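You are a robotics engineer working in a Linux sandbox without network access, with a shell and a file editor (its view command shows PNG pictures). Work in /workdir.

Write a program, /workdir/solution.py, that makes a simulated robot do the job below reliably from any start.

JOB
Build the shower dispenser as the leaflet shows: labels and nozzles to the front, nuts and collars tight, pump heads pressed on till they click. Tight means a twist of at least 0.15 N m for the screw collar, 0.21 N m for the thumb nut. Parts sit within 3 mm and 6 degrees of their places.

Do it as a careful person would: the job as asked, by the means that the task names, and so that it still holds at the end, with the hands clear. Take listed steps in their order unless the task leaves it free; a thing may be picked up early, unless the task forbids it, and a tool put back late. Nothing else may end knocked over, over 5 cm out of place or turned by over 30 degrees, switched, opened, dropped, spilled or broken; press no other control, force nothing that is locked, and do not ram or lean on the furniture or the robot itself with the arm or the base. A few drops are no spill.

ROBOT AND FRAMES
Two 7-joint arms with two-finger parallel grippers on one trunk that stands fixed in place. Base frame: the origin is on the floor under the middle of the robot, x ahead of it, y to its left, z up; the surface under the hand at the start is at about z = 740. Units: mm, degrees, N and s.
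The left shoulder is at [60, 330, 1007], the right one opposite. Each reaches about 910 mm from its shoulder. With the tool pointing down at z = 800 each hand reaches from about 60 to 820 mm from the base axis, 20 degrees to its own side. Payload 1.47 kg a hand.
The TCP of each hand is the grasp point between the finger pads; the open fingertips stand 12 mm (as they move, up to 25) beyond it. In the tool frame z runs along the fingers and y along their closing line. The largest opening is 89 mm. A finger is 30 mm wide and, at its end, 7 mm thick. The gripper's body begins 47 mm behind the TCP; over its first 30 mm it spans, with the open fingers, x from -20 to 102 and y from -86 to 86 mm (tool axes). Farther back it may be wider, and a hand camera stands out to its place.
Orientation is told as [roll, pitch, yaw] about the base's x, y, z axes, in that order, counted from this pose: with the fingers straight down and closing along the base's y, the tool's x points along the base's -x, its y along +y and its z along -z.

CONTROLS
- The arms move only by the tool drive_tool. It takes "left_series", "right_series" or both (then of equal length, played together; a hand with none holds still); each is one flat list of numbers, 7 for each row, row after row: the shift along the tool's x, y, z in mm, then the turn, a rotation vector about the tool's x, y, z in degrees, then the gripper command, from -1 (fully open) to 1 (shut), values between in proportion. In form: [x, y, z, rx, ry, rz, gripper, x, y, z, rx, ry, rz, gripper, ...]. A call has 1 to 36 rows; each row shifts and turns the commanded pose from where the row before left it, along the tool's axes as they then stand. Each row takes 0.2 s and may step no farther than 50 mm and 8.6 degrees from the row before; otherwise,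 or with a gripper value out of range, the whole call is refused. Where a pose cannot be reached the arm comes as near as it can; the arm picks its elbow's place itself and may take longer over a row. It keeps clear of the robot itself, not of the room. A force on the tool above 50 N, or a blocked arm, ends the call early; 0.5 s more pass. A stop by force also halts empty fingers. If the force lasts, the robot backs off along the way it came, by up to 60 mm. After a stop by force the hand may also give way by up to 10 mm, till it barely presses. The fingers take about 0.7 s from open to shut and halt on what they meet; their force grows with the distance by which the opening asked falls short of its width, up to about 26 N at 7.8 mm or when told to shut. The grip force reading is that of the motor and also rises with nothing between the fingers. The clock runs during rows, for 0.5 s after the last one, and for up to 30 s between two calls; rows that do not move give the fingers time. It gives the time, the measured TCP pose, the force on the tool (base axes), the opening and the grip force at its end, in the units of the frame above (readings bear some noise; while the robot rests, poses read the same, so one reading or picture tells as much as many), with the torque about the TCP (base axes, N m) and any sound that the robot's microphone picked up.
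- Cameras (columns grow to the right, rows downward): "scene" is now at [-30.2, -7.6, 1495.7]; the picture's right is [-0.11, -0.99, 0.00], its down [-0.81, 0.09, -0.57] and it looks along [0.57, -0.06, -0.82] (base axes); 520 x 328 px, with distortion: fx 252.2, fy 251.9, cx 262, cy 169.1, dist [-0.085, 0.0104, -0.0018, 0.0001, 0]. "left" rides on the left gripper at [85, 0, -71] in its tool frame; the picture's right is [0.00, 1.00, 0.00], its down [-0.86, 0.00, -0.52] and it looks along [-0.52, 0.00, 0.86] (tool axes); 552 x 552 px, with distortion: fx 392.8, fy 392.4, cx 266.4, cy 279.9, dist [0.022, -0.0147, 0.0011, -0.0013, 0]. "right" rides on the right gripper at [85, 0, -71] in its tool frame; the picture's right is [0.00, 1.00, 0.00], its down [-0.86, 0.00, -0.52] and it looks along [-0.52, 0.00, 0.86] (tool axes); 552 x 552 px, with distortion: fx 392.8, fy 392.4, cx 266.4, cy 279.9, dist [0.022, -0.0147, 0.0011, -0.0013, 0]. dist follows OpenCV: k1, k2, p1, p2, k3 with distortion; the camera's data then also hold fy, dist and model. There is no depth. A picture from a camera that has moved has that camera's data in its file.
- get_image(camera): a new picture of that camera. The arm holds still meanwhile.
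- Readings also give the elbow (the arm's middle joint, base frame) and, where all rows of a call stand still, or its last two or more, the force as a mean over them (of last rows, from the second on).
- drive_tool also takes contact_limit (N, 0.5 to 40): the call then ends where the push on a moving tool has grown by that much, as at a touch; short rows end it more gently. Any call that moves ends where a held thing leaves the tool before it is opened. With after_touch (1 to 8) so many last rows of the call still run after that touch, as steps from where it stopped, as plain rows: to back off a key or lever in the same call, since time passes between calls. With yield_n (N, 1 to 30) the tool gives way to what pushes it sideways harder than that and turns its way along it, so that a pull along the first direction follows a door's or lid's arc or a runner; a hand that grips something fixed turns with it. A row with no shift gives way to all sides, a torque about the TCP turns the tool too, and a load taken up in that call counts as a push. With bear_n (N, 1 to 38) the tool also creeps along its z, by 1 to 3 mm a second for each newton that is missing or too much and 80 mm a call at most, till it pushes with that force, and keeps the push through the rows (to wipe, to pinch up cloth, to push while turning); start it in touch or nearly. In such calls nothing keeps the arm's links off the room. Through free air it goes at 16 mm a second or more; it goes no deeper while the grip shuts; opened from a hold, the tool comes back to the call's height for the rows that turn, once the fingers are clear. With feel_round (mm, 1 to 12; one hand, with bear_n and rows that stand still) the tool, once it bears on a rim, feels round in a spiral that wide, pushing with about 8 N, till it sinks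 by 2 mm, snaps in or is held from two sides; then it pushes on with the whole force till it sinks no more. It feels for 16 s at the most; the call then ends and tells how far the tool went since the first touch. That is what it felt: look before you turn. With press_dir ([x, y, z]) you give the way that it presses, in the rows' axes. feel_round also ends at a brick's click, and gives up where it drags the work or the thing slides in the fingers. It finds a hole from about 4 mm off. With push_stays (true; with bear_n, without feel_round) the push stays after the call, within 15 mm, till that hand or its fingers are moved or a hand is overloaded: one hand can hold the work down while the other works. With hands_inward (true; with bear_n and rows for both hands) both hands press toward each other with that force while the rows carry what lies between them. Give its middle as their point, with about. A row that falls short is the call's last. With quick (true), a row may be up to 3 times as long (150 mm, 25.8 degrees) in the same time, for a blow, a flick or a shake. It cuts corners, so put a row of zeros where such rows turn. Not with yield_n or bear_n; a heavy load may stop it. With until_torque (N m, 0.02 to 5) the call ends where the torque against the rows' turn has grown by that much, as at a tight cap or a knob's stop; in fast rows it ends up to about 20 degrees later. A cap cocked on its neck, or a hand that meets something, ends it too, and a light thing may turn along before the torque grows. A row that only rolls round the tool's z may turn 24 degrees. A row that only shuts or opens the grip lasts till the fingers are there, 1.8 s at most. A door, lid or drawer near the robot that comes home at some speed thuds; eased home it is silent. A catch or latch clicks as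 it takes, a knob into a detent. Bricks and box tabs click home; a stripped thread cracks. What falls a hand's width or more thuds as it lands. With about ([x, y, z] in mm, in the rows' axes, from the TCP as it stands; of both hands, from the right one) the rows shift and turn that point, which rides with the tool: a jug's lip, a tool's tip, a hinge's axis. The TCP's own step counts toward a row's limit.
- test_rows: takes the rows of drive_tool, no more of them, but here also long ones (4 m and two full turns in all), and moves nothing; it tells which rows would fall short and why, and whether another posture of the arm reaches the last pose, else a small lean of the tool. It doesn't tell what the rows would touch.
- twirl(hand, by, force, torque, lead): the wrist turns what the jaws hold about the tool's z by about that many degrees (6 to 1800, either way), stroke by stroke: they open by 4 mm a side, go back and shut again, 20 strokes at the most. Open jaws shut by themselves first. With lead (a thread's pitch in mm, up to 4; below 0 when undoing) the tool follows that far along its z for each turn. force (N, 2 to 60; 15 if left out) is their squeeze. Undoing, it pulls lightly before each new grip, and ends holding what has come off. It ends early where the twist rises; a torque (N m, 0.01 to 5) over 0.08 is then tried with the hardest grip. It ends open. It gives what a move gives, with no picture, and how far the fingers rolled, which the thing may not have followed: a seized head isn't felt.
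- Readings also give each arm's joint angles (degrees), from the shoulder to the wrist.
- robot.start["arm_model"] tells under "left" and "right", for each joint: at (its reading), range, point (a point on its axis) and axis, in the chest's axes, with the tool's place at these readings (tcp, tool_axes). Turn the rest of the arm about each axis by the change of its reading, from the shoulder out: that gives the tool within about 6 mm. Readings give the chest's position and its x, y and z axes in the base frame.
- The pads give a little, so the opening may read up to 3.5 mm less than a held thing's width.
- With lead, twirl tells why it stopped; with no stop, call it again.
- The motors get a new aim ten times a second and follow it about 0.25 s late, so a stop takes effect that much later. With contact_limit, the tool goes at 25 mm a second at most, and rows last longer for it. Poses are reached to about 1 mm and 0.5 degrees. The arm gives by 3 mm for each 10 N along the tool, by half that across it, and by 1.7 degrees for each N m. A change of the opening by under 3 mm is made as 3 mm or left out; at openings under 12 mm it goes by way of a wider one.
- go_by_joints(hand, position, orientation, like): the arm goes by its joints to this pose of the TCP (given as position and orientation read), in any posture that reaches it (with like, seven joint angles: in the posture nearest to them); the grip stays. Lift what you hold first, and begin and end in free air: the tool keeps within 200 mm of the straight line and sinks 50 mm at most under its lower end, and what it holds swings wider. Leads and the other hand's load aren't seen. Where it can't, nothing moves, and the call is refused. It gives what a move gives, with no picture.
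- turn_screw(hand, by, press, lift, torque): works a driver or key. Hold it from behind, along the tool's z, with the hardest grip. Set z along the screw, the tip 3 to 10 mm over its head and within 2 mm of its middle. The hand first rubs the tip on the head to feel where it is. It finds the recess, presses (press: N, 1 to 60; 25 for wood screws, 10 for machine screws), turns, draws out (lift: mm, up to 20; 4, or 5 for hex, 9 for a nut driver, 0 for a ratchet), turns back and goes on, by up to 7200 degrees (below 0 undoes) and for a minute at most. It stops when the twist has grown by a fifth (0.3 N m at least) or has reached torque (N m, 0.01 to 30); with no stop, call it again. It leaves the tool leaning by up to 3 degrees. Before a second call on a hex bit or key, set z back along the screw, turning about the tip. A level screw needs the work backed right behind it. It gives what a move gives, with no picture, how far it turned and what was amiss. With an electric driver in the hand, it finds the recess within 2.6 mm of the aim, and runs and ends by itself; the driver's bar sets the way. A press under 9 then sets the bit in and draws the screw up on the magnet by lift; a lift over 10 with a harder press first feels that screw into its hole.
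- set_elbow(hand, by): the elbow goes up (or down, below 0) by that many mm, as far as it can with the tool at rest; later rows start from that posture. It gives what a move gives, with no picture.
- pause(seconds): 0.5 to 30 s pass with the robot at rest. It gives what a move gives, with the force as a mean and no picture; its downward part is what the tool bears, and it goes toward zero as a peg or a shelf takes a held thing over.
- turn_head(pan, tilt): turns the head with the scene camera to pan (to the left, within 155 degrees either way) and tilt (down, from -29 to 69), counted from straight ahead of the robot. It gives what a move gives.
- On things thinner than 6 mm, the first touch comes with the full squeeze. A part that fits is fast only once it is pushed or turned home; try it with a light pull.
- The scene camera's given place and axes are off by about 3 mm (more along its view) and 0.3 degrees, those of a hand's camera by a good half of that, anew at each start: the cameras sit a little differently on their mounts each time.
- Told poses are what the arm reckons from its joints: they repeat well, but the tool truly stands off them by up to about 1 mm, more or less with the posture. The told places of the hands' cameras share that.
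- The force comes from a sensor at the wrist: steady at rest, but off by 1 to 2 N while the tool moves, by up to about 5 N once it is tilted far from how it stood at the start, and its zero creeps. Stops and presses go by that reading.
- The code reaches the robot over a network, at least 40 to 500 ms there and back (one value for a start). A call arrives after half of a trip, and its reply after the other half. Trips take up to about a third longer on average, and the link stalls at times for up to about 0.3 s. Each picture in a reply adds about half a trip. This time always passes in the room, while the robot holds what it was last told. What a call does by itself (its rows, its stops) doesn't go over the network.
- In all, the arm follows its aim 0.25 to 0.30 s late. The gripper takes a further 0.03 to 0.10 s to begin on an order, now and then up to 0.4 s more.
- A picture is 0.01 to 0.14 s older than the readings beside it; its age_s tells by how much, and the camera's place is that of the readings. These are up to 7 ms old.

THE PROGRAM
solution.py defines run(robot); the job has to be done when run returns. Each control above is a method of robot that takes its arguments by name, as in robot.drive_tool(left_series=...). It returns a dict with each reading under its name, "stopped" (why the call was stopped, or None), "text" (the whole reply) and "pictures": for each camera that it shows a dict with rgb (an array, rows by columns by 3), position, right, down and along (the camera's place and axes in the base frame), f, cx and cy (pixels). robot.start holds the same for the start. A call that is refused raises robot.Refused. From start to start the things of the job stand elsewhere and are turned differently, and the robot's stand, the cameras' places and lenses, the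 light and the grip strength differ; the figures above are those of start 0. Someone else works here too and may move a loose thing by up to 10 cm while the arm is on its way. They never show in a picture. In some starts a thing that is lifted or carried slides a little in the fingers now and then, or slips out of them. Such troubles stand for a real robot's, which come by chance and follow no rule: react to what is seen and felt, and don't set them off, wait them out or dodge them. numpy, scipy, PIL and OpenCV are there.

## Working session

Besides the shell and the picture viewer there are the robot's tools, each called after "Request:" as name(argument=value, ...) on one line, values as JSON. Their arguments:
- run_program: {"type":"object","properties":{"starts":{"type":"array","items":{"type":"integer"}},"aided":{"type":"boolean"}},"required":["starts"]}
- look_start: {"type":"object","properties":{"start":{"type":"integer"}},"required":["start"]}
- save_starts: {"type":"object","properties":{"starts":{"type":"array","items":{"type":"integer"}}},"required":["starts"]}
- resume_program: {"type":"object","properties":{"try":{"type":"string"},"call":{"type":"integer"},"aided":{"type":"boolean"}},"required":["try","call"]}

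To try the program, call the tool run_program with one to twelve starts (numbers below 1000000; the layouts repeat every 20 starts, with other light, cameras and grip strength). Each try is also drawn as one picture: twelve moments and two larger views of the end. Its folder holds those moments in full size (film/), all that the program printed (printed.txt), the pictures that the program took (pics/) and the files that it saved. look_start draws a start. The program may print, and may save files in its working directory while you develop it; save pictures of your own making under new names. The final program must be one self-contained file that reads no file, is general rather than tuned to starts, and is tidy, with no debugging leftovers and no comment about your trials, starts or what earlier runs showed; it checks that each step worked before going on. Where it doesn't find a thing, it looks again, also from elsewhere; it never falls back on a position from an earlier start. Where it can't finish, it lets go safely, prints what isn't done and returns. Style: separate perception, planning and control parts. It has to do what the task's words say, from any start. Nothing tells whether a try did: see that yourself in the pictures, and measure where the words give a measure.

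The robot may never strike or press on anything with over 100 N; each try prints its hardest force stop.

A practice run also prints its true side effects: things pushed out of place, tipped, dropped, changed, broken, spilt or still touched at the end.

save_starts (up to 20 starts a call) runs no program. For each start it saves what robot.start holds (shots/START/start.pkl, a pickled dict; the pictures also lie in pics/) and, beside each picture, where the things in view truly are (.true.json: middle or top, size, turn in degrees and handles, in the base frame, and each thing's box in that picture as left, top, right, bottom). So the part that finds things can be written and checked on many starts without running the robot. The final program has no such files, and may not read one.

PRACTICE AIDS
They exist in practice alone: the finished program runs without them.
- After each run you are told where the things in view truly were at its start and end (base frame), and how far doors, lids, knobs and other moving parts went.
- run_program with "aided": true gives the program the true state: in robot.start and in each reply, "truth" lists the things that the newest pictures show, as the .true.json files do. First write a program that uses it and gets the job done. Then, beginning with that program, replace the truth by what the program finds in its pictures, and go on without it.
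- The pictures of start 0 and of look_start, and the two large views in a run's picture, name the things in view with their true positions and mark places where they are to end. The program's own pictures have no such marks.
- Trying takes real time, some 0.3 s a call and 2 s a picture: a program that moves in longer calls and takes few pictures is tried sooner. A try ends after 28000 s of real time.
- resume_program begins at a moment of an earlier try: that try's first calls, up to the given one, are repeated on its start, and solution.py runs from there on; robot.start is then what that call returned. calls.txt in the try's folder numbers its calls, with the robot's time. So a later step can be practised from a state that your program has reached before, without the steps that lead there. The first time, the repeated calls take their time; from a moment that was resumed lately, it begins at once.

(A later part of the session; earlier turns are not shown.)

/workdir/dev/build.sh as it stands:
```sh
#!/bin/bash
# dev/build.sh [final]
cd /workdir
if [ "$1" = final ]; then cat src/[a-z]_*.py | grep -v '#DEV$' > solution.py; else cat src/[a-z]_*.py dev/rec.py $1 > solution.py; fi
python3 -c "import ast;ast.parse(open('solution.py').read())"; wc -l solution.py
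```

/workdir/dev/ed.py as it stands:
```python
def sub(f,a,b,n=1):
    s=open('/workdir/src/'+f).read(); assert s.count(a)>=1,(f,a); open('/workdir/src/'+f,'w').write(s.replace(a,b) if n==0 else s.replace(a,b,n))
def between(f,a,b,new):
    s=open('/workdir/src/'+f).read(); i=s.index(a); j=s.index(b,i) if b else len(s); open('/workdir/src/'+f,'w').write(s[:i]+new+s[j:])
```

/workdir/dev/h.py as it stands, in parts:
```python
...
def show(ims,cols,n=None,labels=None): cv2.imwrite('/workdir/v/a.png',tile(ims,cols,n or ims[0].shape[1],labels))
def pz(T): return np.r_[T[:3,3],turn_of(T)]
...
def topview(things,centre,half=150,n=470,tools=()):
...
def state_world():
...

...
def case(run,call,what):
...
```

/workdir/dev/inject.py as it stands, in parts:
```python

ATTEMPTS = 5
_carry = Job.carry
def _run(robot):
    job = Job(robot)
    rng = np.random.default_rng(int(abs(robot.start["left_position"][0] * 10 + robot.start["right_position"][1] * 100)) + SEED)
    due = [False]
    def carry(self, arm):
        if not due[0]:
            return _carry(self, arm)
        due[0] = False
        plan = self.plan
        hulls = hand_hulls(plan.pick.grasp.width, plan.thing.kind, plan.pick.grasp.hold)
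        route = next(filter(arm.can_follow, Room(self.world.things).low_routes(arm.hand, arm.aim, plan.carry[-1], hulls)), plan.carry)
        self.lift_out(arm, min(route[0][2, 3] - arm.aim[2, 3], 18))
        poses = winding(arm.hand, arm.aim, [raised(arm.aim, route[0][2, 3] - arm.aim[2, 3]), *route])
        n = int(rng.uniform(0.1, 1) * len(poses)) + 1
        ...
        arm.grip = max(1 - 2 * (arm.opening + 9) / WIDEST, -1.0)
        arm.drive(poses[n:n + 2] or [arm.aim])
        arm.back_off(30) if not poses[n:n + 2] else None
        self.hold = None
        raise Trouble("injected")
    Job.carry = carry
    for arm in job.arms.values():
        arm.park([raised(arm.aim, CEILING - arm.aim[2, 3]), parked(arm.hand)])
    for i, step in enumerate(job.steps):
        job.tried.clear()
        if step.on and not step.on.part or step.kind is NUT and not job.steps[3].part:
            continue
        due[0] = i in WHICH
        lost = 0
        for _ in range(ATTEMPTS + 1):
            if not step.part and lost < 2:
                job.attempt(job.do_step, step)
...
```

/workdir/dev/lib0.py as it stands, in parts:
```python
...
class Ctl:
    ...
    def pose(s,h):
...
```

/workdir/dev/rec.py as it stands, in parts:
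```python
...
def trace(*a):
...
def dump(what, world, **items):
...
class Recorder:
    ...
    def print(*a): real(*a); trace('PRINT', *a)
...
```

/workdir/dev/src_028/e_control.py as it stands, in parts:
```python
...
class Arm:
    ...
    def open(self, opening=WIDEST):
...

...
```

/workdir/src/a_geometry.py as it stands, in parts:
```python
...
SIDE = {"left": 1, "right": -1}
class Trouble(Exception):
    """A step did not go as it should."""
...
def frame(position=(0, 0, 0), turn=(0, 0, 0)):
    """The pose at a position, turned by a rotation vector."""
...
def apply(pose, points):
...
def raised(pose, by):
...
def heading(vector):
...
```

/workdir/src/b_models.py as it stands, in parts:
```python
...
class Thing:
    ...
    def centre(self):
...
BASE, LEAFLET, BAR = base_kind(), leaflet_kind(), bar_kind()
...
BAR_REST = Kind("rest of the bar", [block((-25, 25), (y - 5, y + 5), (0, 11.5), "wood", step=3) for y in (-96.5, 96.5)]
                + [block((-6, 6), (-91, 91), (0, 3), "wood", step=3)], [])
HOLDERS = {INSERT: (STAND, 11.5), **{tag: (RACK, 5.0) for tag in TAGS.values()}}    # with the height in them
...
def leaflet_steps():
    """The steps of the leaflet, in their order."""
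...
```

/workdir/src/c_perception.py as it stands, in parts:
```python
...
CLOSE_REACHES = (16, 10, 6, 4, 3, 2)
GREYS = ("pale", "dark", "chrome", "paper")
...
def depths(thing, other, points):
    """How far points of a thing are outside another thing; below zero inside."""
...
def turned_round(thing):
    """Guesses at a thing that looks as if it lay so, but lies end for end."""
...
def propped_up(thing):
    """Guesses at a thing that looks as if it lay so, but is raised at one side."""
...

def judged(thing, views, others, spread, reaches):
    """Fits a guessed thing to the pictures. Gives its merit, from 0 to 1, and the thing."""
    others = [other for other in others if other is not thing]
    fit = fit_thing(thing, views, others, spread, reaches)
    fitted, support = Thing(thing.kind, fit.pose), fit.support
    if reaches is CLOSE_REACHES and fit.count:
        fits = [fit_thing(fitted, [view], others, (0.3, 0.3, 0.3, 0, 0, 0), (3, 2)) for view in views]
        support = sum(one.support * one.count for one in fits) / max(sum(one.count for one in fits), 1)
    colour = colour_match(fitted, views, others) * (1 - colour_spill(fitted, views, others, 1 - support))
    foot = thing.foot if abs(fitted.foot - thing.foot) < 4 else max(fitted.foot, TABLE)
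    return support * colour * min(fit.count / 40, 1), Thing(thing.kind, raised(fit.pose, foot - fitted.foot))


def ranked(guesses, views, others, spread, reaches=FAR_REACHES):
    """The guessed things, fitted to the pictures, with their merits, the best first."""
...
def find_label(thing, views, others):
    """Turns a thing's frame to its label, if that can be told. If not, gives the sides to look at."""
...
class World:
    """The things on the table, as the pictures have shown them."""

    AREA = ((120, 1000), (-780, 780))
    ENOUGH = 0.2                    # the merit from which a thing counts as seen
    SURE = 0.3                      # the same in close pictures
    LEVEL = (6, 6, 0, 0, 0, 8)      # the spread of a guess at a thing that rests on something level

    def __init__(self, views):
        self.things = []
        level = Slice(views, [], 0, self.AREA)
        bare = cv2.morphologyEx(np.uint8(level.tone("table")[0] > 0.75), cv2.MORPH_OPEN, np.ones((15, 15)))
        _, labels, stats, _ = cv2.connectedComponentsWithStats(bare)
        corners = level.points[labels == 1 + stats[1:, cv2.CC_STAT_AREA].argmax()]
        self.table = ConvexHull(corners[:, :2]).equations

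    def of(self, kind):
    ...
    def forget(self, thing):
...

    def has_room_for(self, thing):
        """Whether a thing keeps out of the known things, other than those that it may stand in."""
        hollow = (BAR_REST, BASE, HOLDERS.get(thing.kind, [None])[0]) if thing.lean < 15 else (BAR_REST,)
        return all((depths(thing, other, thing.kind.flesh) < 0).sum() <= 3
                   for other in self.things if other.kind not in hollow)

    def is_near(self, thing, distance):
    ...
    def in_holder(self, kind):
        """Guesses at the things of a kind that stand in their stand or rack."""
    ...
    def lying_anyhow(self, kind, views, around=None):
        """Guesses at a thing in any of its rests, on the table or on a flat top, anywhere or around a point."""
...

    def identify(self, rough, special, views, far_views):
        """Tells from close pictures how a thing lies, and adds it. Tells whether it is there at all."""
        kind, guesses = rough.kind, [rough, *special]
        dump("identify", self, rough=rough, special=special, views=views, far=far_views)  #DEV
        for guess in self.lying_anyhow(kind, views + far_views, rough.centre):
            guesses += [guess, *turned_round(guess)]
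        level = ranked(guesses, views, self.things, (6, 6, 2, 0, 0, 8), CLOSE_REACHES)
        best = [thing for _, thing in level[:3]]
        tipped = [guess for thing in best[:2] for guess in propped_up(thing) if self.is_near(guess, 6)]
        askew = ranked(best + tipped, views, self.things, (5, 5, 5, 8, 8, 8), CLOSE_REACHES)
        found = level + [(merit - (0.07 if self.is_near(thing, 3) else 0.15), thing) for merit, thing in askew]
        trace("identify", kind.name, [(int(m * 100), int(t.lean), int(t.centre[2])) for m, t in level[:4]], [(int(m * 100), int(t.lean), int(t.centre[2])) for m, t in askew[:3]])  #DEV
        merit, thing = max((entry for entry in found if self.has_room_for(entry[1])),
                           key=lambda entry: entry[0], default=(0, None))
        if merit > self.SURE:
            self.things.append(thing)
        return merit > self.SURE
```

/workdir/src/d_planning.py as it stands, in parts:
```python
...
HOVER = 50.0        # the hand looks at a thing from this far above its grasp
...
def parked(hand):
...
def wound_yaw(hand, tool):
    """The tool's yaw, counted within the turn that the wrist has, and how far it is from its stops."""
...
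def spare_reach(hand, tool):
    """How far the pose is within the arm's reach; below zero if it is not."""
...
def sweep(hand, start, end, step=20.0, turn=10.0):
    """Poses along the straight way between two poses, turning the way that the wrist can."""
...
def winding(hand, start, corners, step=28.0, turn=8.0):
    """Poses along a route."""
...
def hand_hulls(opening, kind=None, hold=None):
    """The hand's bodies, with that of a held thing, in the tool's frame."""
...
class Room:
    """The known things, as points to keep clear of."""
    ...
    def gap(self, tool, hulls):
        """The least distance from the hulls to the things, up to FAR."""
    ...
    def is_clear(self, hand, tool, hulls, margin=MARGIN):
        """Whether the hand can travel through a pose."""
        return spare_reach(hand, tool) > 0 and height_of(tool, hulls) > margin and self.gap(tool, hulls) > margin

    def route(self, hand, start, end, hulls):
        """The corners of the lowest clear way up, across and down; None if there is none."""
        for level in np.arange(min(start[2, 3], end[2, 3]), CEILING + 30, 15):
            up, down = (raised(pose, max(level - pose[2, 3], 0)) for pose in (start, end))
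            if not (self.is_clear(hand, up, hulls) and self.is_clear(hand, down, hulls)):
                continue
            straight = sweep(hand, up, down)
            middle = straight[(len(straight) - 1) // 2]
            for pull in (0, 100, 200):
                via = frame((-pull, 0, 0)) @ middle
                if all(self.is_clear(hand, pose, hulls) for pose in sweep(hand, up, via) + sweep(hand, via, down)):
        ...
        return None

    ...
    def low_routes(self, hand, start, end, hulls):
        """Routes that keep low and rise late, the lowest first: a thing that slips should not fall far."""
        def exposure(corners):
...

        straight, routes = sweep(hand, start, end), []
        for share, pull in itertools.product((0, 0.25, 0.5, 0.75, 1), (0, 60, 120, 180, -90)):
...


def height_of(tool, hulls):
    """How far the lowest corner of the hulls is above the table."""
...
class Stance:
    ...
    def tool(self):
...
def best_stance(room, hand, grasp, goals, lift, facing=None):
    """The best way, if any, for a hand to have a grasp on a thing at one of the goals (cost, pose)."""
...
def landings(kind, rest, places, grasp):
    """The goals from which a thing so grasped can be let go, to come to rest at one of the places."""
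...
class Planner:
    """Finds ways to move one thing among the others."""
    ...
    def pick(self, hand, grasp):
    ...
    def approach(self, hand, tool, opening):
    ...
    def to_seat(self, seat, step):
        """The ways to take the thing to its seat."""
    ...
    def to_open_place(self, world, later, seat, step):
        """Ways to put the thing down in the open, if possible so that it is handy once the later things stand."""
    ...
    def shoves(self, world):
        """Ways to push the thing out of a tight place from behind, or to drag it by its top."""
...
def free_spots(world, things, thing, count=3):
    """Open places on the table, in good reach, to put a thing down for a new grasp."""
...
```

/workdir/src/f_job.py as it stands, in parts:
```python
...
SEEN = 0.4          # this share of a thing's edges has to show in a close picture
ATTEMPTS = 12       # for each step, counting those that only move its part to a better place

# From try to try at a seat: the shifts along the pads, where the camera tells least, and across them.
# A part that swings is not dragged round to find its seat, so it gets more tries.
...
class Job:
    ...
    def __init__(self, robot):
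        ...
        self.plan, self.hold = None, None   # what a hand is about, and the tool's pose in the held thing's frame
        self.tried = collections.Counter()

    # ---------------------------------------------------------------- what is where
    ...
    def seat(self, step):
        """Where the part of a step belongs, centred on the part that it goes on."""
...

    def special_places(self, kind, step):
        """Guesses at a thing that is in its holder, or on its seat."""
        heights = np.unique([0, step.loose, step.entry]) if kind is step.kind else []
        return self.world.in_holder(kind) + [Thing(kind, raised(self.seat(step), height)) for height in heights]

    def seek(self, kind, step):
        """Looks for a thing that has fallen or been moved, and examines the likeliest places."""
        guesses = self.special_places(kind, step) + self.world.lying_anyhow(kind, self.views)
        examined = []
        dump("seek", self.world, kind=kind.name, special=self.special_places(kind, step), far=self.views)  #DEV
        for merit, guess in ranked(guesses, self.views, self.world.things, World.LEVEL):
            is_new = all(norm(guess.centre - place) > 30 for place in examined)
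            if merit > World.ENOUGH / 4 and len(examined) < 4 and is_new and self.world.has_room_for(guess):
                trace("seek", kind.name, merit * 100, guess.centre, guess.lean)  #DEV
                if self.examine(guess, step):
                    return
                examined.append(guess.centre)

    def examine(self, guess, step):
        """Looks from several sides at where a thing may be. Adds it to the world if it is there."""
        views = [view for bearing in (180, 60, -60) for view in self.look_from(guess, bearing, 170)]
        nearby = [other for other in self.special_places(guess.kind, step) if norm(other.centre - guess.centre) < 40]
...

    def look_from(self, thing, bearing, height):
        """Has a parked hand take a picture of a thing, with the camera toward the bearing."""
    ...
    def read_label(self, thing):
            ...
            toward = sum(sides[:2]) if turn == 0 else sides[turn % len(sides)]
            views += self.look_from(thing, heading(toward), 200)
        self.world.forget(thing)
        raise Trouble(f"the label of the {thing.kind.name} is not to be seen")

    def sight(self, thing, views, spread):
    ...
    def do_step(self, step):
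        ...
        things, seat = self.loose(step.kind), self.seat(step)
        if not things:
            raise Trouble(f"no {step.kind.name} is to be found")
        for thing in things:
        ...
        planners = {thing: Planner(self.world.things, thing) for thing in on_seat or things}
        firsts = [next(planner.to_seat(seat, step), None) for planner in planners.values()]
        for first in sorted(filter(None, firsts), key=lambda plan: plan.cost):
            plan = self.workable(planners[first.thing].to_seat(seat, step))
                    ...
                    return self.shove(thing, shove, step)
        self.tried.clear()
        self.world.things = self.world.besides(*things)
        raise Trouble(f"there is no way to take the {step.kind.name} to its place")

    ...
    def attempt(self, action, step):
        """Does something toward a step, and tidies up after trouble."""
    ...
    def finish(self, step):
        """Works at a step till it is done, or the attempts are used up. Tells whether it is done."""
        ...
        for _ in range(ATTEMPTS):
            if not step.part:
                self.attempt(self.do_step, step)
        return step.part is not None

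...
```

View /workdir/runs/036_start13/film.png

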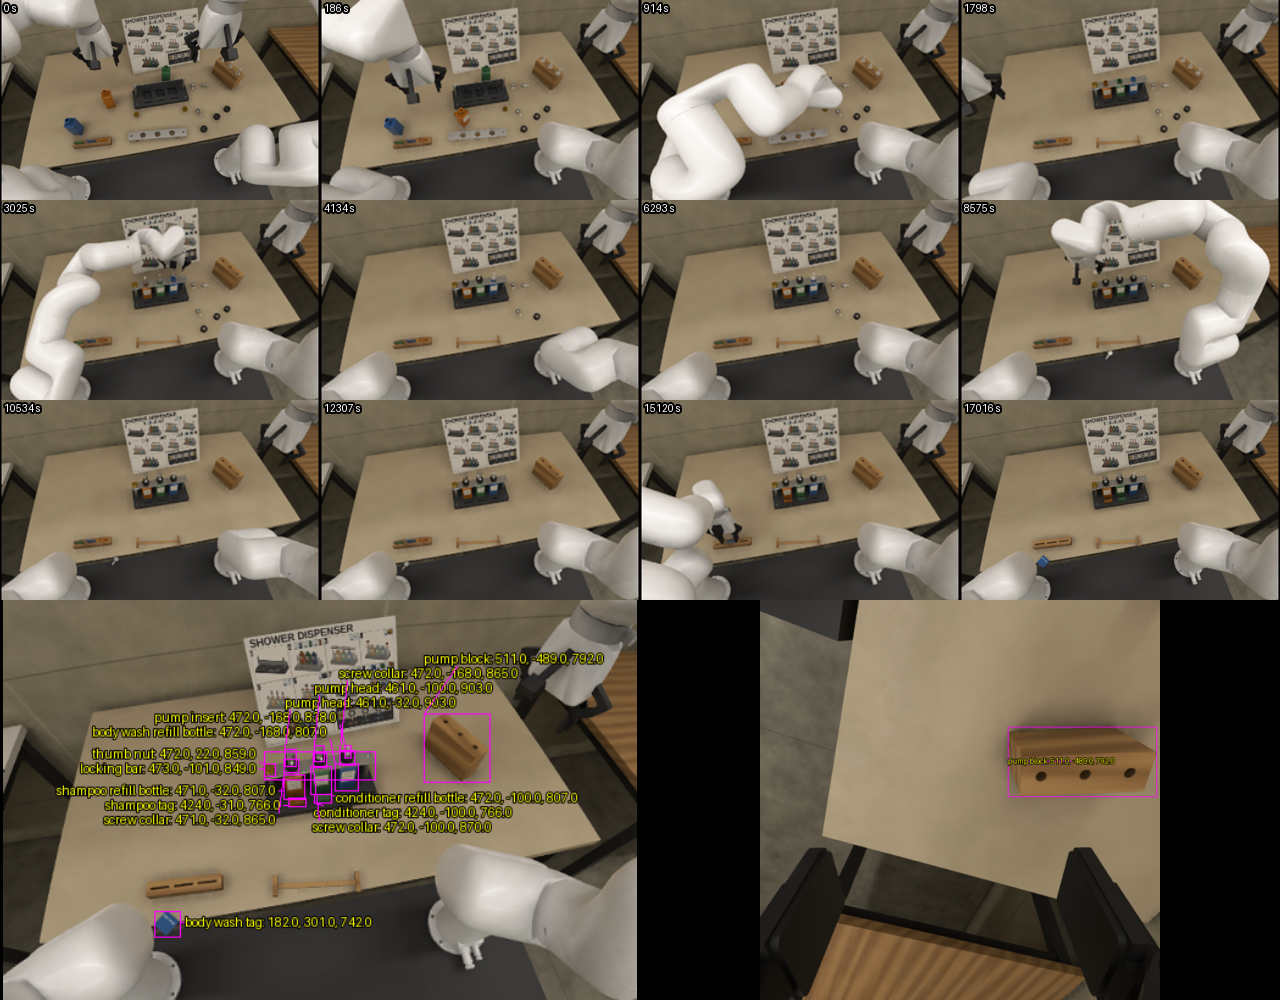

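```bash
cd /workdir; cp -r src dev/src_036; cat > /tmp/e.py <<'EOF'
exec(open('/workdir/dev/ed.py').read())
P='c_perception.py'
sub(P,'''def judged(thing, views, others, spread, reaches):''','''def jostled(thing):
    """Guesses that are a little aside from a thing, or a little more tipped."""
    for axis in [*np.eye(3), *-np.eye(3)]:
        yield Thing(thing.kind, frame(11 * axis) @ thing.pose)
        yield Thing(thing.kind, frame(thing.centre, 14 * axis) @ frame(-thing.centre) @ thing.pose)


def place_of(thing, places):
    """The one of the places that a thing is at, whichever way up it seems to be; None if it is at none."""
    return next((place for place in places if norm(thing.centre - place.centre) < 6), None)


def judged(thing, views, others, spread, reaches):''')
sub(P,'''    LEVEL = (6, 6, 0, 0, 0, 8)      # the spread of a guess at a thing that rests on something level
''','''    LEVEL = (6, 6, 0, 0, 0, 8)      # the spread of a guess at a thing that rests on something level
    ANYHOW = (5, 5, 5, 8, 8, 8)     # and at one that may lean on something
''')
between(P,'''    def has_room_for(self, thing):''','''        return all((depths(''','''    def has_room_for(self, thing, places=()):
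        """Whether a thing is at a place made for it, or keeps out of the known things that it cannot stand in."""
        if place_of(thing, places) and thing.lean < 15:
            return True
        hollow = (BAR_REST, BASE, HOLDERS.get(thing.kind, [None])[0]) if thing.lean < 25 else (BAR_REST,)
''')
s=open('/workdir/src/'+P).read()
i=s.index('    def identify(self')
s=s[:i]+'''    def likeliest_askew(self, level, places, views):
        """Guesses, with their merits, at a thing that leans on another or lies on it, from the best level ones."""
        best = [thing for _, thing in level[:3]]
        tipped = [guess for thing in best[:2] + places[-1:] for guess in propped_up(thing) if self.is_near(guess, 6)]
        askew = ranked(best + tipped, views, self.things, self.ANYHOW, CLOSE_REACHES)
        for _ in range(4 if best[0].kind.tone not in GREYS else 0):
            merit, thing = askew[0]
            if merit < 2 * self.SURE:
                askew = ranked(jostled(thing), views, self.things, self.ANYHOW, CLOSE_REACHES)[:1] + askew
            if askew[0][0] < merit + 0.01:
                break
        return askew

    def identify(self, rough, places, views, far_views):
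        """Tells from close pictures how a thing lies, and adds it. Tells whether it is there at all."""
        kind, guesses = rough.kind, [rough, *places]
        dump("identify", self, rough=rough, special=places, views=views, far=far_views)  #DEV
        for guess in self.lying_anyhow(kind, views + far_views, rough.centre):
            guesses += [guess, *turned_round(guess)]
        level = ranked(guesses, views, self.things, (6, 6, 2, 0, 0, 8), CLOSE_REACHES)
        askew = self.likeliest_askew(level, places, views)
        found = level + [(merit - (0.07 if self.is_near(thing, 3) else 0.15), thing) for merit, thing in askew]
        trace("identify", kind.name, [(int(m * 100), int(t.lean), int(t.centre[2])) for m, t in level[:4]], [(int(m * 100), int(t.lean), int(t.centre[2])) for m, t in askew[:3]])  #DEV
        merit, thing = max((entry for entry in found if self.has_room_for(entry[1], places)),
                           key=lambda entry: entry[0], default=(0, None))
        if merit > self.SURE:
            self.things.append(place_of(thing, self.in_holder(kind)) or thing)
        return merit > self.SURE
'''
open('/workdir/src/'+P,'w').write(s)

J='f_job.py'
between(J,'''    def special_places(''','''    def examine(''','''    def special_places(self, kind, step):
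        """Guesses at a thing that is in its holder, or on its seat."""
        heights = np.unique([0, step.loose, step.entry])[::-1] if kind is step.kind else []
        return self.world.in_holder(kind) + [Thing(kind, raised(self.seat(step), height)) for height in heights]

    def seek(self, kind, step):
        """Looks for a thing that has fallen or been moved: examines the likeliest places, and others next time."""
        places, examined = self.special_places(kind, step), self.examined[kind]
        dump("seek", self.world, kind=kind.name, special=places, far=self.views)  #DEV
        guesses = ranked(places + self.world.lying_anyhow(kind, self.views), self.views, self.world.things, World.LEVEL)
        guesses = [(merit * (2 if place_of(guess, places) else 1), guess) for merit, guess in guesses
                   if merit > World.ENOUGH / 4 and self.world.has_room_for(guess, places)]
        guesses.sort(key=lambda entry: -entry[0])
        fresh = (entry for entry in guesses if all(norm(entry[1].centre - place) > 25 for place in examined))
        for merit, guess in itertools.islice(fresh, 3 if kind is step.kind else 1):
            trace("seek", kind.name, merit * 100, guess.centre, guess.lean)  #DEV
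            if self.examine(guess, step):
                return examined.clear()
            examined.append(guess.centre)

''')
sub(J,'''        self.tried = collections.Counter()
''','''        self.tried = collections.Counter()              # how often each grasp has failed in this step
        self.examined = collections.defaultdict(list)   # where each kind of thing has been looked for in vain
''')
sub(J,'''            views += self.look_from(thing, heading(toward), 200)
        self.world.forget(thing)
        raise Trouble(f"the label of the {thing.kind.name} is not to be seen")
''','''            views += self.look_from(thing, heading(toward), 200)
        find_label(thing, views, self.world.things)
''')
sub(J,'''        firsts = [next(planner.to_seat(seat, step), None) for planner in planners.values()]
''','''        firsts = [next(planner.to_seat(seat, step), None) for thing, planner in planners.items()
                  if thing.front_known or not thing.kind.label]
''')
sub(J,'''        self.tried.clear()
        for _ in range(ATTEMPTS):''','''        self.tried.clear()
        self.examined.clear()
        for _ in range(ATTEMPTS):''')

D='d_planning.py'
between(D,'''        """Routes that keep low and rise late''','''        straight, routes''','''        """Routes that keep low and over the bare table, the best first: a thing that slips should land well."""
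        def exposure(corners):
            poses = winding(hand, start, corners, 10)
            below = footprints.query([apply(pose, hulls[-1].corners.mean(0))[:2] for pose in poses])[0]
            return sum(max(height_of(pose, hulls) - 30, 10) for pose in poses) + 25 * np.sum(below < 40)

        footprints = cKDTree(self.points[:, :2])
''')
EOF
python3 /tmp/e.py; cat dev/ev.py; sed -n '/def low_routes/,/^def height_of/p' src/d_planning.py
```

```text
"""python3 dev/ev.py RUN[,RUN] [seek|identify] [calls]: re-evaluates dumped searches against the truth"""
exec(open('/workdir/dev/h.py').read())
NAMES={'orange':'shampoo','green':'conditioner','blue':'body wash'}
def truth_of(run,d,kind):
    n=kind.name.split(); name=kind.name if n[0] not in NAMES else NAMES[n[0]]+(' refill bottle' if n[1]=='bottle' else ' tag')
    f=open(rundir(run)+'/log.pkl','rb'); T=[]; lo=min(d['far'][-12:]); known=[thing_of(t).centre for t in d['things'] if t[0]==kind.name]
    for i in range(d['call']+1):
        r=pickle.load(f)[2]
        if i>=lo and isinstance(r,dict): T+=[t for t in r.get('truth') or [] if t['name']==name]
    return max(T,key=lambda t:min([norm(k-t['centre']) for k in known]+[999])) if T else None
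def one(a):
    run,call,what,tr=a; cv2.setNumThreads(1); d=case(run,call,what); W=d['W']; t0=time.time(); c=np.array(tr['centre'])
    f=lambda m,t: f"{m*100:.0f}@{norm(t.centre-c):.0f}/{t.lean:.0f}"
    if what=='seek':
        k=d['kind']; R=ranked(d['special']+W.lying_anyhow(k,d['far']),d['far'],W.things,World.LEVEL)
        out=' '.join(f(m,t) for m,t in [x for x in R if W.has_room_for(x[1])][:5])
    else:
        k=d['rough'].kind; L=[]; globals()['trace']=lambda *a:L.append(a)
        ok=W.identify(d['rough'],d['special'],d['views'],d['far']); out=f"rough {norm(d['rough'].centre-c):.0f} "+(f(0,W.things[-1])[1:] if ok else 'NONE')+f' {L[-1][2][:3]} {L[-1][3][:2]}'.replace(', ',',')
    return f"{run[-7:]} {call} {what[:2]} {k.name} {c.round().astype(int)} z{tr['foot_top_z']} {out} {time.time()-t0:.0f}s"
if __name__=='__main__':
    jobs=[]; seen=set()
    for run in sys.argv[1].split(','):
        for d in dumps(run):
            if len(sys.argv)>2 and d['what'] not in sys.argv[2] or len(sys.argv)>3 and d['call'] not in eval(sys.argv[3]): continue
            k=KINDS[d.get('kind') or d['rough'][0]]; tr=truth_of(run,d,k)
            if tr is None: print(run,d['call'],k.name,'no truth'); continue
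            key=(run,d['what'],k.name,tuple(np.round(np.array(tr['centre'])/5)),d['what']=='identify' and norm(thing_of(d['rough']).centre-tr['centre'])>40)
            if key not in seen or len(sys.argv)>3: seen.add(key); jobs.append((run,d['call'],d['what'],tr))
    from multiprocessing import Pool
    print('\n'.join(Pool(2,maxtasksperchild=1).map(one,jobs,1)))
    def low_routes(self, hand, start, end, hulls):
        """Routes that keep low and over the bare table, the best first: a thing that slips should land well."""
        def exposure(corners):
            poses = winding(hand, start, corners, 10)
            below = footprints.query([apply(pose, hulls[-1].corners.mean(0))[:2] for pose in poses])[0]
            return sum(max(height_of(pose, hulls) - 30, 10) for pose in poses) + 25 * np.sum(below < 40)

        footprints = cKDTree(self.points[:, :2])
        straight, routes = sweep(hand, start, end), []
        for share, pull in itertools.product((0, 0.25, 0.5, 0.75, 1), (0, 60, 120, 180, -90)):
            via = frame((-pull, 0, 0)) @ straight[int(share * (len(straight) - 1))]
            routes.append(self.climb(hand, start, via, end, hulls))
        return sorted(filter(None, routes), key=exposure)


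def height_of(tool, hulls):
```

```bash
cd /workdir; cat > /tmp/a.py <<'EOF'
exec(open('/workdir/dev/h.py').read())
from multiprocessing import Pool
def one(a):
    run,call,what,c=a; cv2.setNumThreads(1); d=case(run,call,what); W=d['W']; t0=time.time(); c=np.array(c,float); sp=d['special'][::-1]
    f=lambda m,t: f"{m*100:.0f}@{norm(t.centre-c):.0f}/{t.lean:.0f}"
    if what=='seek':
        k=d['kind']; R=ranked(sp+W.lying_anyhow(k,d['far']),d['far'],W.things,World.LEVEL)
        R=sorted([(m*(2 if place_of(t,sp) else 1),t) for m,t in R if W.has_room_for(t,sp)],key=lambda e:-e[0])
        out=' '.join(f(m,t) for m,t in R[:6])
    else:
        L=[]; globals()['trace']=lambda *a:L.append(a)
        ok=W.identify(d['rough'],sp,d['views'],d['far']); out=f"rough {norm(d['rough'].centre-c):.0f} "+(f(0,W.things[-1])[1:] if ok else 'NONE')+f' {L[-1][2][:2]} {L[-1][3][:3]}'.replace(', ',',')
    return f"{run} {call} {what} {out} {time.time()-t0:.0f}s"
J=[('036_start1',c,'identify',(637,-118,809)) for c in (922,946,1088,1112)]+[('036_start4',c,'identify',(376,28,817)) for c in (769,793,959)]
J+=[('036_start13',2346,'seek',(472,-100,870)),('036_start13',2472,'seek',(472,-100,870)),('036_start13',7620,'identify',(260,256,765)),('036_start13',7348,'identify',(260,256,765)),('036_start10',173,'identify',(250,118,771))]
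print('\n'.join(Pool(2,maxtasksperchild=1).map(one,J,1)))
EOF
OMP_NUM_THREADS=1 timeout 500 python3 /tmp/a.py
```

```text
036_start1 922 identify rough 30 NONE [(13,89,785),(13,0,801)] [(71,32,807),(31,26,804),(17,14,806)] 11s
036_start1 946 identify rough 50 NONE [(12,89,790),(12,89,790)] [(75,32,809),(21,14,811),(16,24,812)] 11s
036_start1 1088 identify rough 29 NONE [(15,89,785),(12,0,801)] [(74,32,808),(33,28,804),(21,21,805)] 12s
036_start1 1112 identify rough 14 NONE [(16,89,777),(12,0,801)] [(78,32,808),(23,24,805),(17,89,777)] 11s
036_start4 769 identify rough 16 @1/0 [(26,0,801),(26,0,801)] [(65,0,817),(26,0,801),(26,0,801)] 8s
036_start4 793 identify rough 50 @1/0 [(20,0,805),(20,0,805)] [(62,0,816),(30,0,805),(30,0,805)] 8s
036_start4 959 identify rough 16 @1/0 [(24,0,801),(22,0,801)] [(64,0,817),(24,1,801),(24,1,801)] 7s
036_start13 2346 seek 66@2/0 52@5/0 26@99/90 17@166/0 13@138/90 9@41/0 9s
036_start13 2472 seek 63@2/0 54@5/0 13@166/180 11@165/0 9@41/0 8@562/90 15s
036_start13 7620 identify rough 5 @6/0 [(53,0,769),(24,0,764)] [(50,0,769),(51,0,769),(32,6,772)] 4s
036_start13 7348 identify rough 14 @0/0 [(25,0,764),(21,0,778)] [(27,5,765),(45,12,764),(27,5,765)] 5s
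036_start10 173 identify rough 37 @1/105 [(18,89,769),(15,89,779)] [(68,105,771),(29,105,771),(28,74,780)] 6s
```

```bash
cd /workdir; cat > /tmp/e.py <<'EOF'
exec(open('/workdir/dev/ed.py').read())
P='c_perception.py'
sub(P,'norm(thing.centre - place.centre) < 6','norm(thing.centre - place.centre) < 9')
sub(P,'''        hollow = (BAR_REST, BASE, HOLDERS.get(thing.kind, [None])[0]) if thing.lean < 25 else (BAR_REST,)
''','''        may_stand_in = thing.lean < (55 if thing.kind.label else 15)
        hollow = (BAR_REST, BASE, HOLDERS.get(thing.kind, [None])[0]) if may_stand_in else (BAR_REST,)
''')
EOF
python3 /tmp/e.py; cat > /tmp/a.py <<'EOF'
exec(open('/workdir/dev/h.py').read())
from multiprocessing import Pool
def one(a):
    run,call,n=a; cv2.setNumThreads(1); d=case(run,call,'identify'); W=d['W']; out=[]
    W.identify(d['rough'],d['special'][::-1],d['views'],d['far']); t=W.things[-1]; step=leaflet_steps()[n]; seat=W.of(BASE)[0].pose@frame(step.seat)
    out.append(f'{run} {t.kind.name} {t.centre} lean {t.lean:.0f} axis {t.pose[:3,2]} x {t.pose[:3,0]}')
    P=Planner(W.things,t); t0=time.time()
    for name,g in (('seat',lambda:P.to_seat(seat,step)),('open',lambda:P.to_open_place(W,W.things,seat,step)),('shove',lambda:P.shoves(W))):
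        p=next(g(),None); out.append(f'  {name} '+('none' if p is None else f'{p.pick.hand} {p.cost:.0f} toolz {p.pick.tool[:3,2]}' if name!='shove' else str(p.way))+f' {time.time()-t0:.0f}s')
    out.append(f'  picks {sum(bool(v) for v in P.picks.values())} of {len(P.picks)}')
    return '\n'.join(out), topview(W.things,t.centre)
R=Pool(2,maxtasksperchild=1).map(one,[('036_start1',946,2),('036_start4',769,2),('036_start10',306,0),('036_start10',364,0)],1)
print('\n'.join(r[0] for r in R)); show([r[1] for r in R],4,400)
EOF
OMP_NUM_THREADS=1 timeout 500 python3 /tmp/a.py
```

```text
036_start1 blue bottle [ 637.49 -118.09  809.55] lean 33 axis [ 0.54 -0.    0.84] x [ 0.84  0.   -0.54]
  seat right 9 toolz [-0.04  0.   -1.  ] 1s
  open right 11 toolz [ 0.22  0.   -0.98] 7s
  shove none 20s
  picks 20 of 224
036_start4 blue bottle [376.34  29.01 817.05] lean 0 axis [-0.  0.  1.] x [-0.89  0.45 -0.  ]
  seat left 2 toolz [ 0. -0. -1.] 0s
  open left 1 toolz [ 0. -0. -1.] 2s
  shove [45.  0.  0.] 7s
  picks 8 of 8
036_start10 orange bottle [250.84989386 150.46170272 772.45589208] lean 101 axis [-0.6963764  -0.68957935 -0.19884725] x [ 0.25971832  0.01614773 -0.9655494 ]
  seat none 2s
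  open none 28s
  shove [22.5        38.97114317  0.        ] 28s
  picks 20 of 240
036_start10 orange bottle [256.49077486 178.40789441 772.69625673] lean 102 axis [-0.74243484 -0.63753695 -0.20575994] x [ 2.66738135e-01  4.22490191e-04 -9.63768950e-01]
  seat none 1s
  open none 12s
  shove [45.  0.  0.] 12s
  picks 14 of 240
```

```bash
cd /workdir; cat > /tmp/a.py <<'EOF'
exec(open('/workdir/dev/h.py').read())
d=case('036_start10',306,'identify'); W=d['W']
W.identify(d['rough'],d['special'][::-1],d['views'],d['far']); t=W.things[-1]; step=leaflet_steps()[0]; seat=W.of(BASE)[0].pose@frame(step.seat)
pickle.dump(([(x.kind.name,x.pose) for x in W.things],W.table),open('/workdir/dev/state.pkl','wb'))
P=Planner(W.things,t); k=t.kind
spots=free_spots(W,W.things,t); print(spots)
for g in k.grasps:
    for h in SIDE:
        p=P.pick(h,g)
        if p:
            res=[]
            for rest in k.rests:
                L=landings(k,rest,[frame(s,(0,0,y)) for s in spots for y in range(0,360,45)],g)
                res.append((len(L),bool(L and best_stance(P.room,h,g,L,25))))
            print(h,'tool z in thing',g.hold[:3,2].round(2),'x',g.hold[:3,0].round(2),'at',g.hold[:3,3].round(),'cost %.0f'%p.cost,res,bool(P.approach(h,p.tool,p.opening)))
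EOF
OMP_NUM_THREADS=1 timeout 500 python3 /tmp/a.py
```

```text
[array([635., 300., 740.]), array([635., 480., 740.]), array([635., 390., 740.])]
left tool z in thing [ 0.71  0.   -0.71] x [-0.71  0.   -0.71] at [-9.  0. 95.] cost 4 [(24, True), (24, True)] False
right tool z in thing [ 0.71  0.   -0.71] x [-0.71  0.   -0.71] at [-9.  0. 95.] cost 4 [(24, False), (24, False)] False
left tool z in thing [ 0.82  0.   -0.57] x [-0.57  0.   -0.82] at [-11.   0.  93.] cost 4 [(24, True), (24, True)] False
right tool z in thing [ 0.82  0.   -0.57] x [-0.57  0.   -0.82] at [-11.   0.  93.] cost 4 [(24, False), (24, True)] False
left tool z in thing [ 1.  0. -0.] x [-0.  0. -1.] at [-15.   0.  52.] cost 7 [(0, False), (24, True)] False
right tool z in thing [ 1.  0. -0.] x [-0.  0. -1.] at [-15.   0.  52.] cost 4 [(0, False), (24, False)] True
left tool z in thing [ 1. -0. -0.] x [ 0. -0.  1.] at [-15.   0.  52.] cost 6 [(24, True), (24, True)] False
right tool z in thing [ 1. -0. -0.] x [ 0. -0.  1.] at [-15.   0.  52.] cost 4 [(24, False), (24, False)] True
left tool z in thing [ 0.71  0.   -0.71] x [-0.71  0.   -0.71] at [-14.   0.  90.] cost 4 [(24, True), (24, True)] False
right tool z in thing [ 0.71  0.   -0.71] x [-0.71  0.   -0.71] at [-14.   0.  90.] cost 4 [(24, False), (24, True)] False
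left tool z in thing [ 0.82  0.   -0.57] x [-0.57  0.   -0.82] at [-15.   0.  88.] cost 4 [(24, True), (24, True)] False
right tool z in thing [ 0.82  0.   -0.57] x [-0.57  0.   -0.82] at [-15.   0.  88.] cost 4 [(24, False), (24, True)] False
left tool z in thing [ 1.  0. -0.] x [-0.  0. -1.] at [-15.   0.  77.] cost 7 [(0, False), (24, True)] False
right tool z in thing [ 1.  0. -0.] x [-0.  0. -1.] at [-15.   0.  77.] cost 4 [(0, False), (24, False)] True
left tool z in thing [ 1.  0. -0.] x [-0.  0. -1.] at [-15.   0.  27.] cost 7 [(0, False), (24, True)] False
right tool z in thing [ 1.  0. -0.] x [-0.  0. -1.] at [-15.   0.  27.] cost 4 [(0, False), (24, False)] True
left tool z in thing [ 1. -0. -0.] x [ 0. -0.  1.] at [-15.   0.  27.] cost 6 [(0, False), (24, True)] False
right tool z in thing [ 1. -0. -0.] x [ 0. -0.  1.] at [-15.   0.  27.] cost 4 [(0, False), (24, False)] True
left tool z in thing [ 1. -0. -0.] x [ 0. -0.  1.] at [-15.   0.  77.] cost 6 [(24, True), (24, True)] False
right tool z in thing [ 1. -0. -0.] x [ 0. -0.  1.] at [-15.   0.  77.] cost 4 [(24, False), (24, False)] True
```

```bash
cd /workdir; cat > /tmp/e.py <<'EOF'
exec(open('/workdir/dev/ed.py').read())
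sub('d_planning.py','for pull in (0, 100, 200):','for pull in (0, 100, -120, 200, -240):')
J='f_job.py'
sub(J,'''ATTEMPTS = 12       # for each step, counting those that only move its part to a better place
''','''ATTEMPTS = 12       # for each step, counting those that only move its part to a better place
SEARCHES = 3        # a step is given up when its part has been looked for in vain so often
''')
sub(J,'''        self.examined = collections.defaultdict(list)   # where each kind of thing has been looked for in vain
''','''        self.examined = collections.defaultdict(list)   # where each kind of thing has been looked for in vain
        self.searches = 0
''')
sub(J,'''        if not things:
            raise Trouble(f"no {step''','''        self.searches = 0 if things else self.searches + 1
        if not things:
            raise Trouble(f"no {step''')
sub(J,'''            if not step.part:
                self.attempt(self.do_step, step)''','''            if not step.part and self.searches < SEARCHES:
                self.attempt(self.do_step, step)''')
s=open('/workdir/dev/inject.py').read()
s=s[:s.index('    for i, step in enumerate')]+'''    for i, step in enumerate(job.steps[:max(WHICH) + 1]):
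        due[0] = i in WHICH
        done = job.finish(step)
        trace("STEP", step.name, done)
        if not done:
            break
    print("undone", [step.name for step in job.steps[:max(WHICH) + 1] if not step.part])
'''
s=s.replace('ATTEMPTS = 5','ATTEMPTS = 7; SEARCHES = 2').replace('    due = [False]\n','    due = [False]\n    WHICH = pick(rng)\n')
open('/workdir/dev/inject.py','w').write(s)
EOF
python3 /tmp/e.py; OMP_NUM_THREADS=1 timeout 500 python3 /tmp/a.py | cut -c1-140 | head -5; dev/build.sh; rm -rf runs/036_start13/pics runs/036_start13/film
```

```text
[array([635., 300., 740.]), array([635., 480., 740.]), array([635., 390., 740.])]
left tool z in thing [ 0.71  0.   -0.71] x [-0.71  0.   -0.71] at [-9.  0. 95.] cost 4 [(24, True), (24, True)] False
right tool z in thing [ 0.71  0.   -0.71] x [-0.71  0.   -0.71] at [-9.  0. 95.] cost 4 [(24, False), (24, False)] True
left tool z in thing [ 0.82  0.   -0.57] x [-0.57  0.   -0.82] at [-11.   0.  93.] cost 4 [(24, True), (24, True)] False
right tool z in thing [ 0.82  0.   -0.57] x [-0.57  0.   -0.82] at [-11.   0.  93.] cost 4 [(24, False), (24, True)] True
2219 solution.py
```

```bash
cd /workdir; cat > /tmp/b.py <<'EOF'
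exec(open('/workdir/dev/h.py').read())
W=state_world(); t=W.things[-1]; P=Planner(W.things,t); R=Room(W.things)
for g in t.kind.grasps:
    p=P.pick('left',g)
    if p and abs(g.hold[0,2])>0.99 and g.hold[2,0]>0.9:
        end=raised(p.tool,HOVER); print(pz(end),wound_yaw('left',end),wound_yaw('left',parked('left')),spare_reach('left',end))
        for up in (0,60,200):
            print([ (int(spare_reach('left',q)),int(wound_yaw('left',q)[1]),int(R.gap(q,hand_hulls(p.opening)))) for q in sweep('left',parked('left'),raised(end,up))][::2])
        break
EOF
OMP_NUM_THREADS=1 python3 /tmp/b.py
```

```text
[253.21 156.42 838.77 -61.65 153.63  -6.88] (42.73921611578629, 96.72821120859498) (70.0, 40.945395900922854) 3.152773151318987
[(28, 41, 30), (20, 44, 30), (12, 47, 30), (6, 51, 30), (1, 56, 30), (-2, 62, 30), (-5, 69, 30), (-5, 76, 30), (-5, 82, 30), (-2, 89, 30), (0, 94, 29)]
[(27, 42, 30), (19, 44, 30), (11, 48, 30), (4, 53, 30), (0, 59, 30), (-4, 66, 30), (-5, 73, 30), (-5, 81, 30), (-3, 88, 30), (0, 94, 30)]
[(27, 42, 30), (16, 45, 30), (7, 50, 30), (0, 56, 30), (-3, 64, 30), (-5, 73, 30), (-4, 82, 30), (-1, 90, 30), (4, 96, 30)]
```

```bash
cd /workdir; cat > /tmp/e.py <<'EOF'
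exec(open('/workdir/dev/ed.py').read())
sub('d_planning.py','return spare_reach(hand, tool) > 0 and height_of(tool, hulls) > margin','return spare_reach(hand, tool) > -4 and height_of(tool, hulls) > margin')
EOF
python3 /tmp/e.py; OMP_NUM_THREADS=1 timeout 500 python3 /tmp/a.py | cut -c1-140 | grep left | awk '{print $NF}' | xargs; dev/build.sh
```

```text
False True True True False True True True True True
2219 solution.py
```

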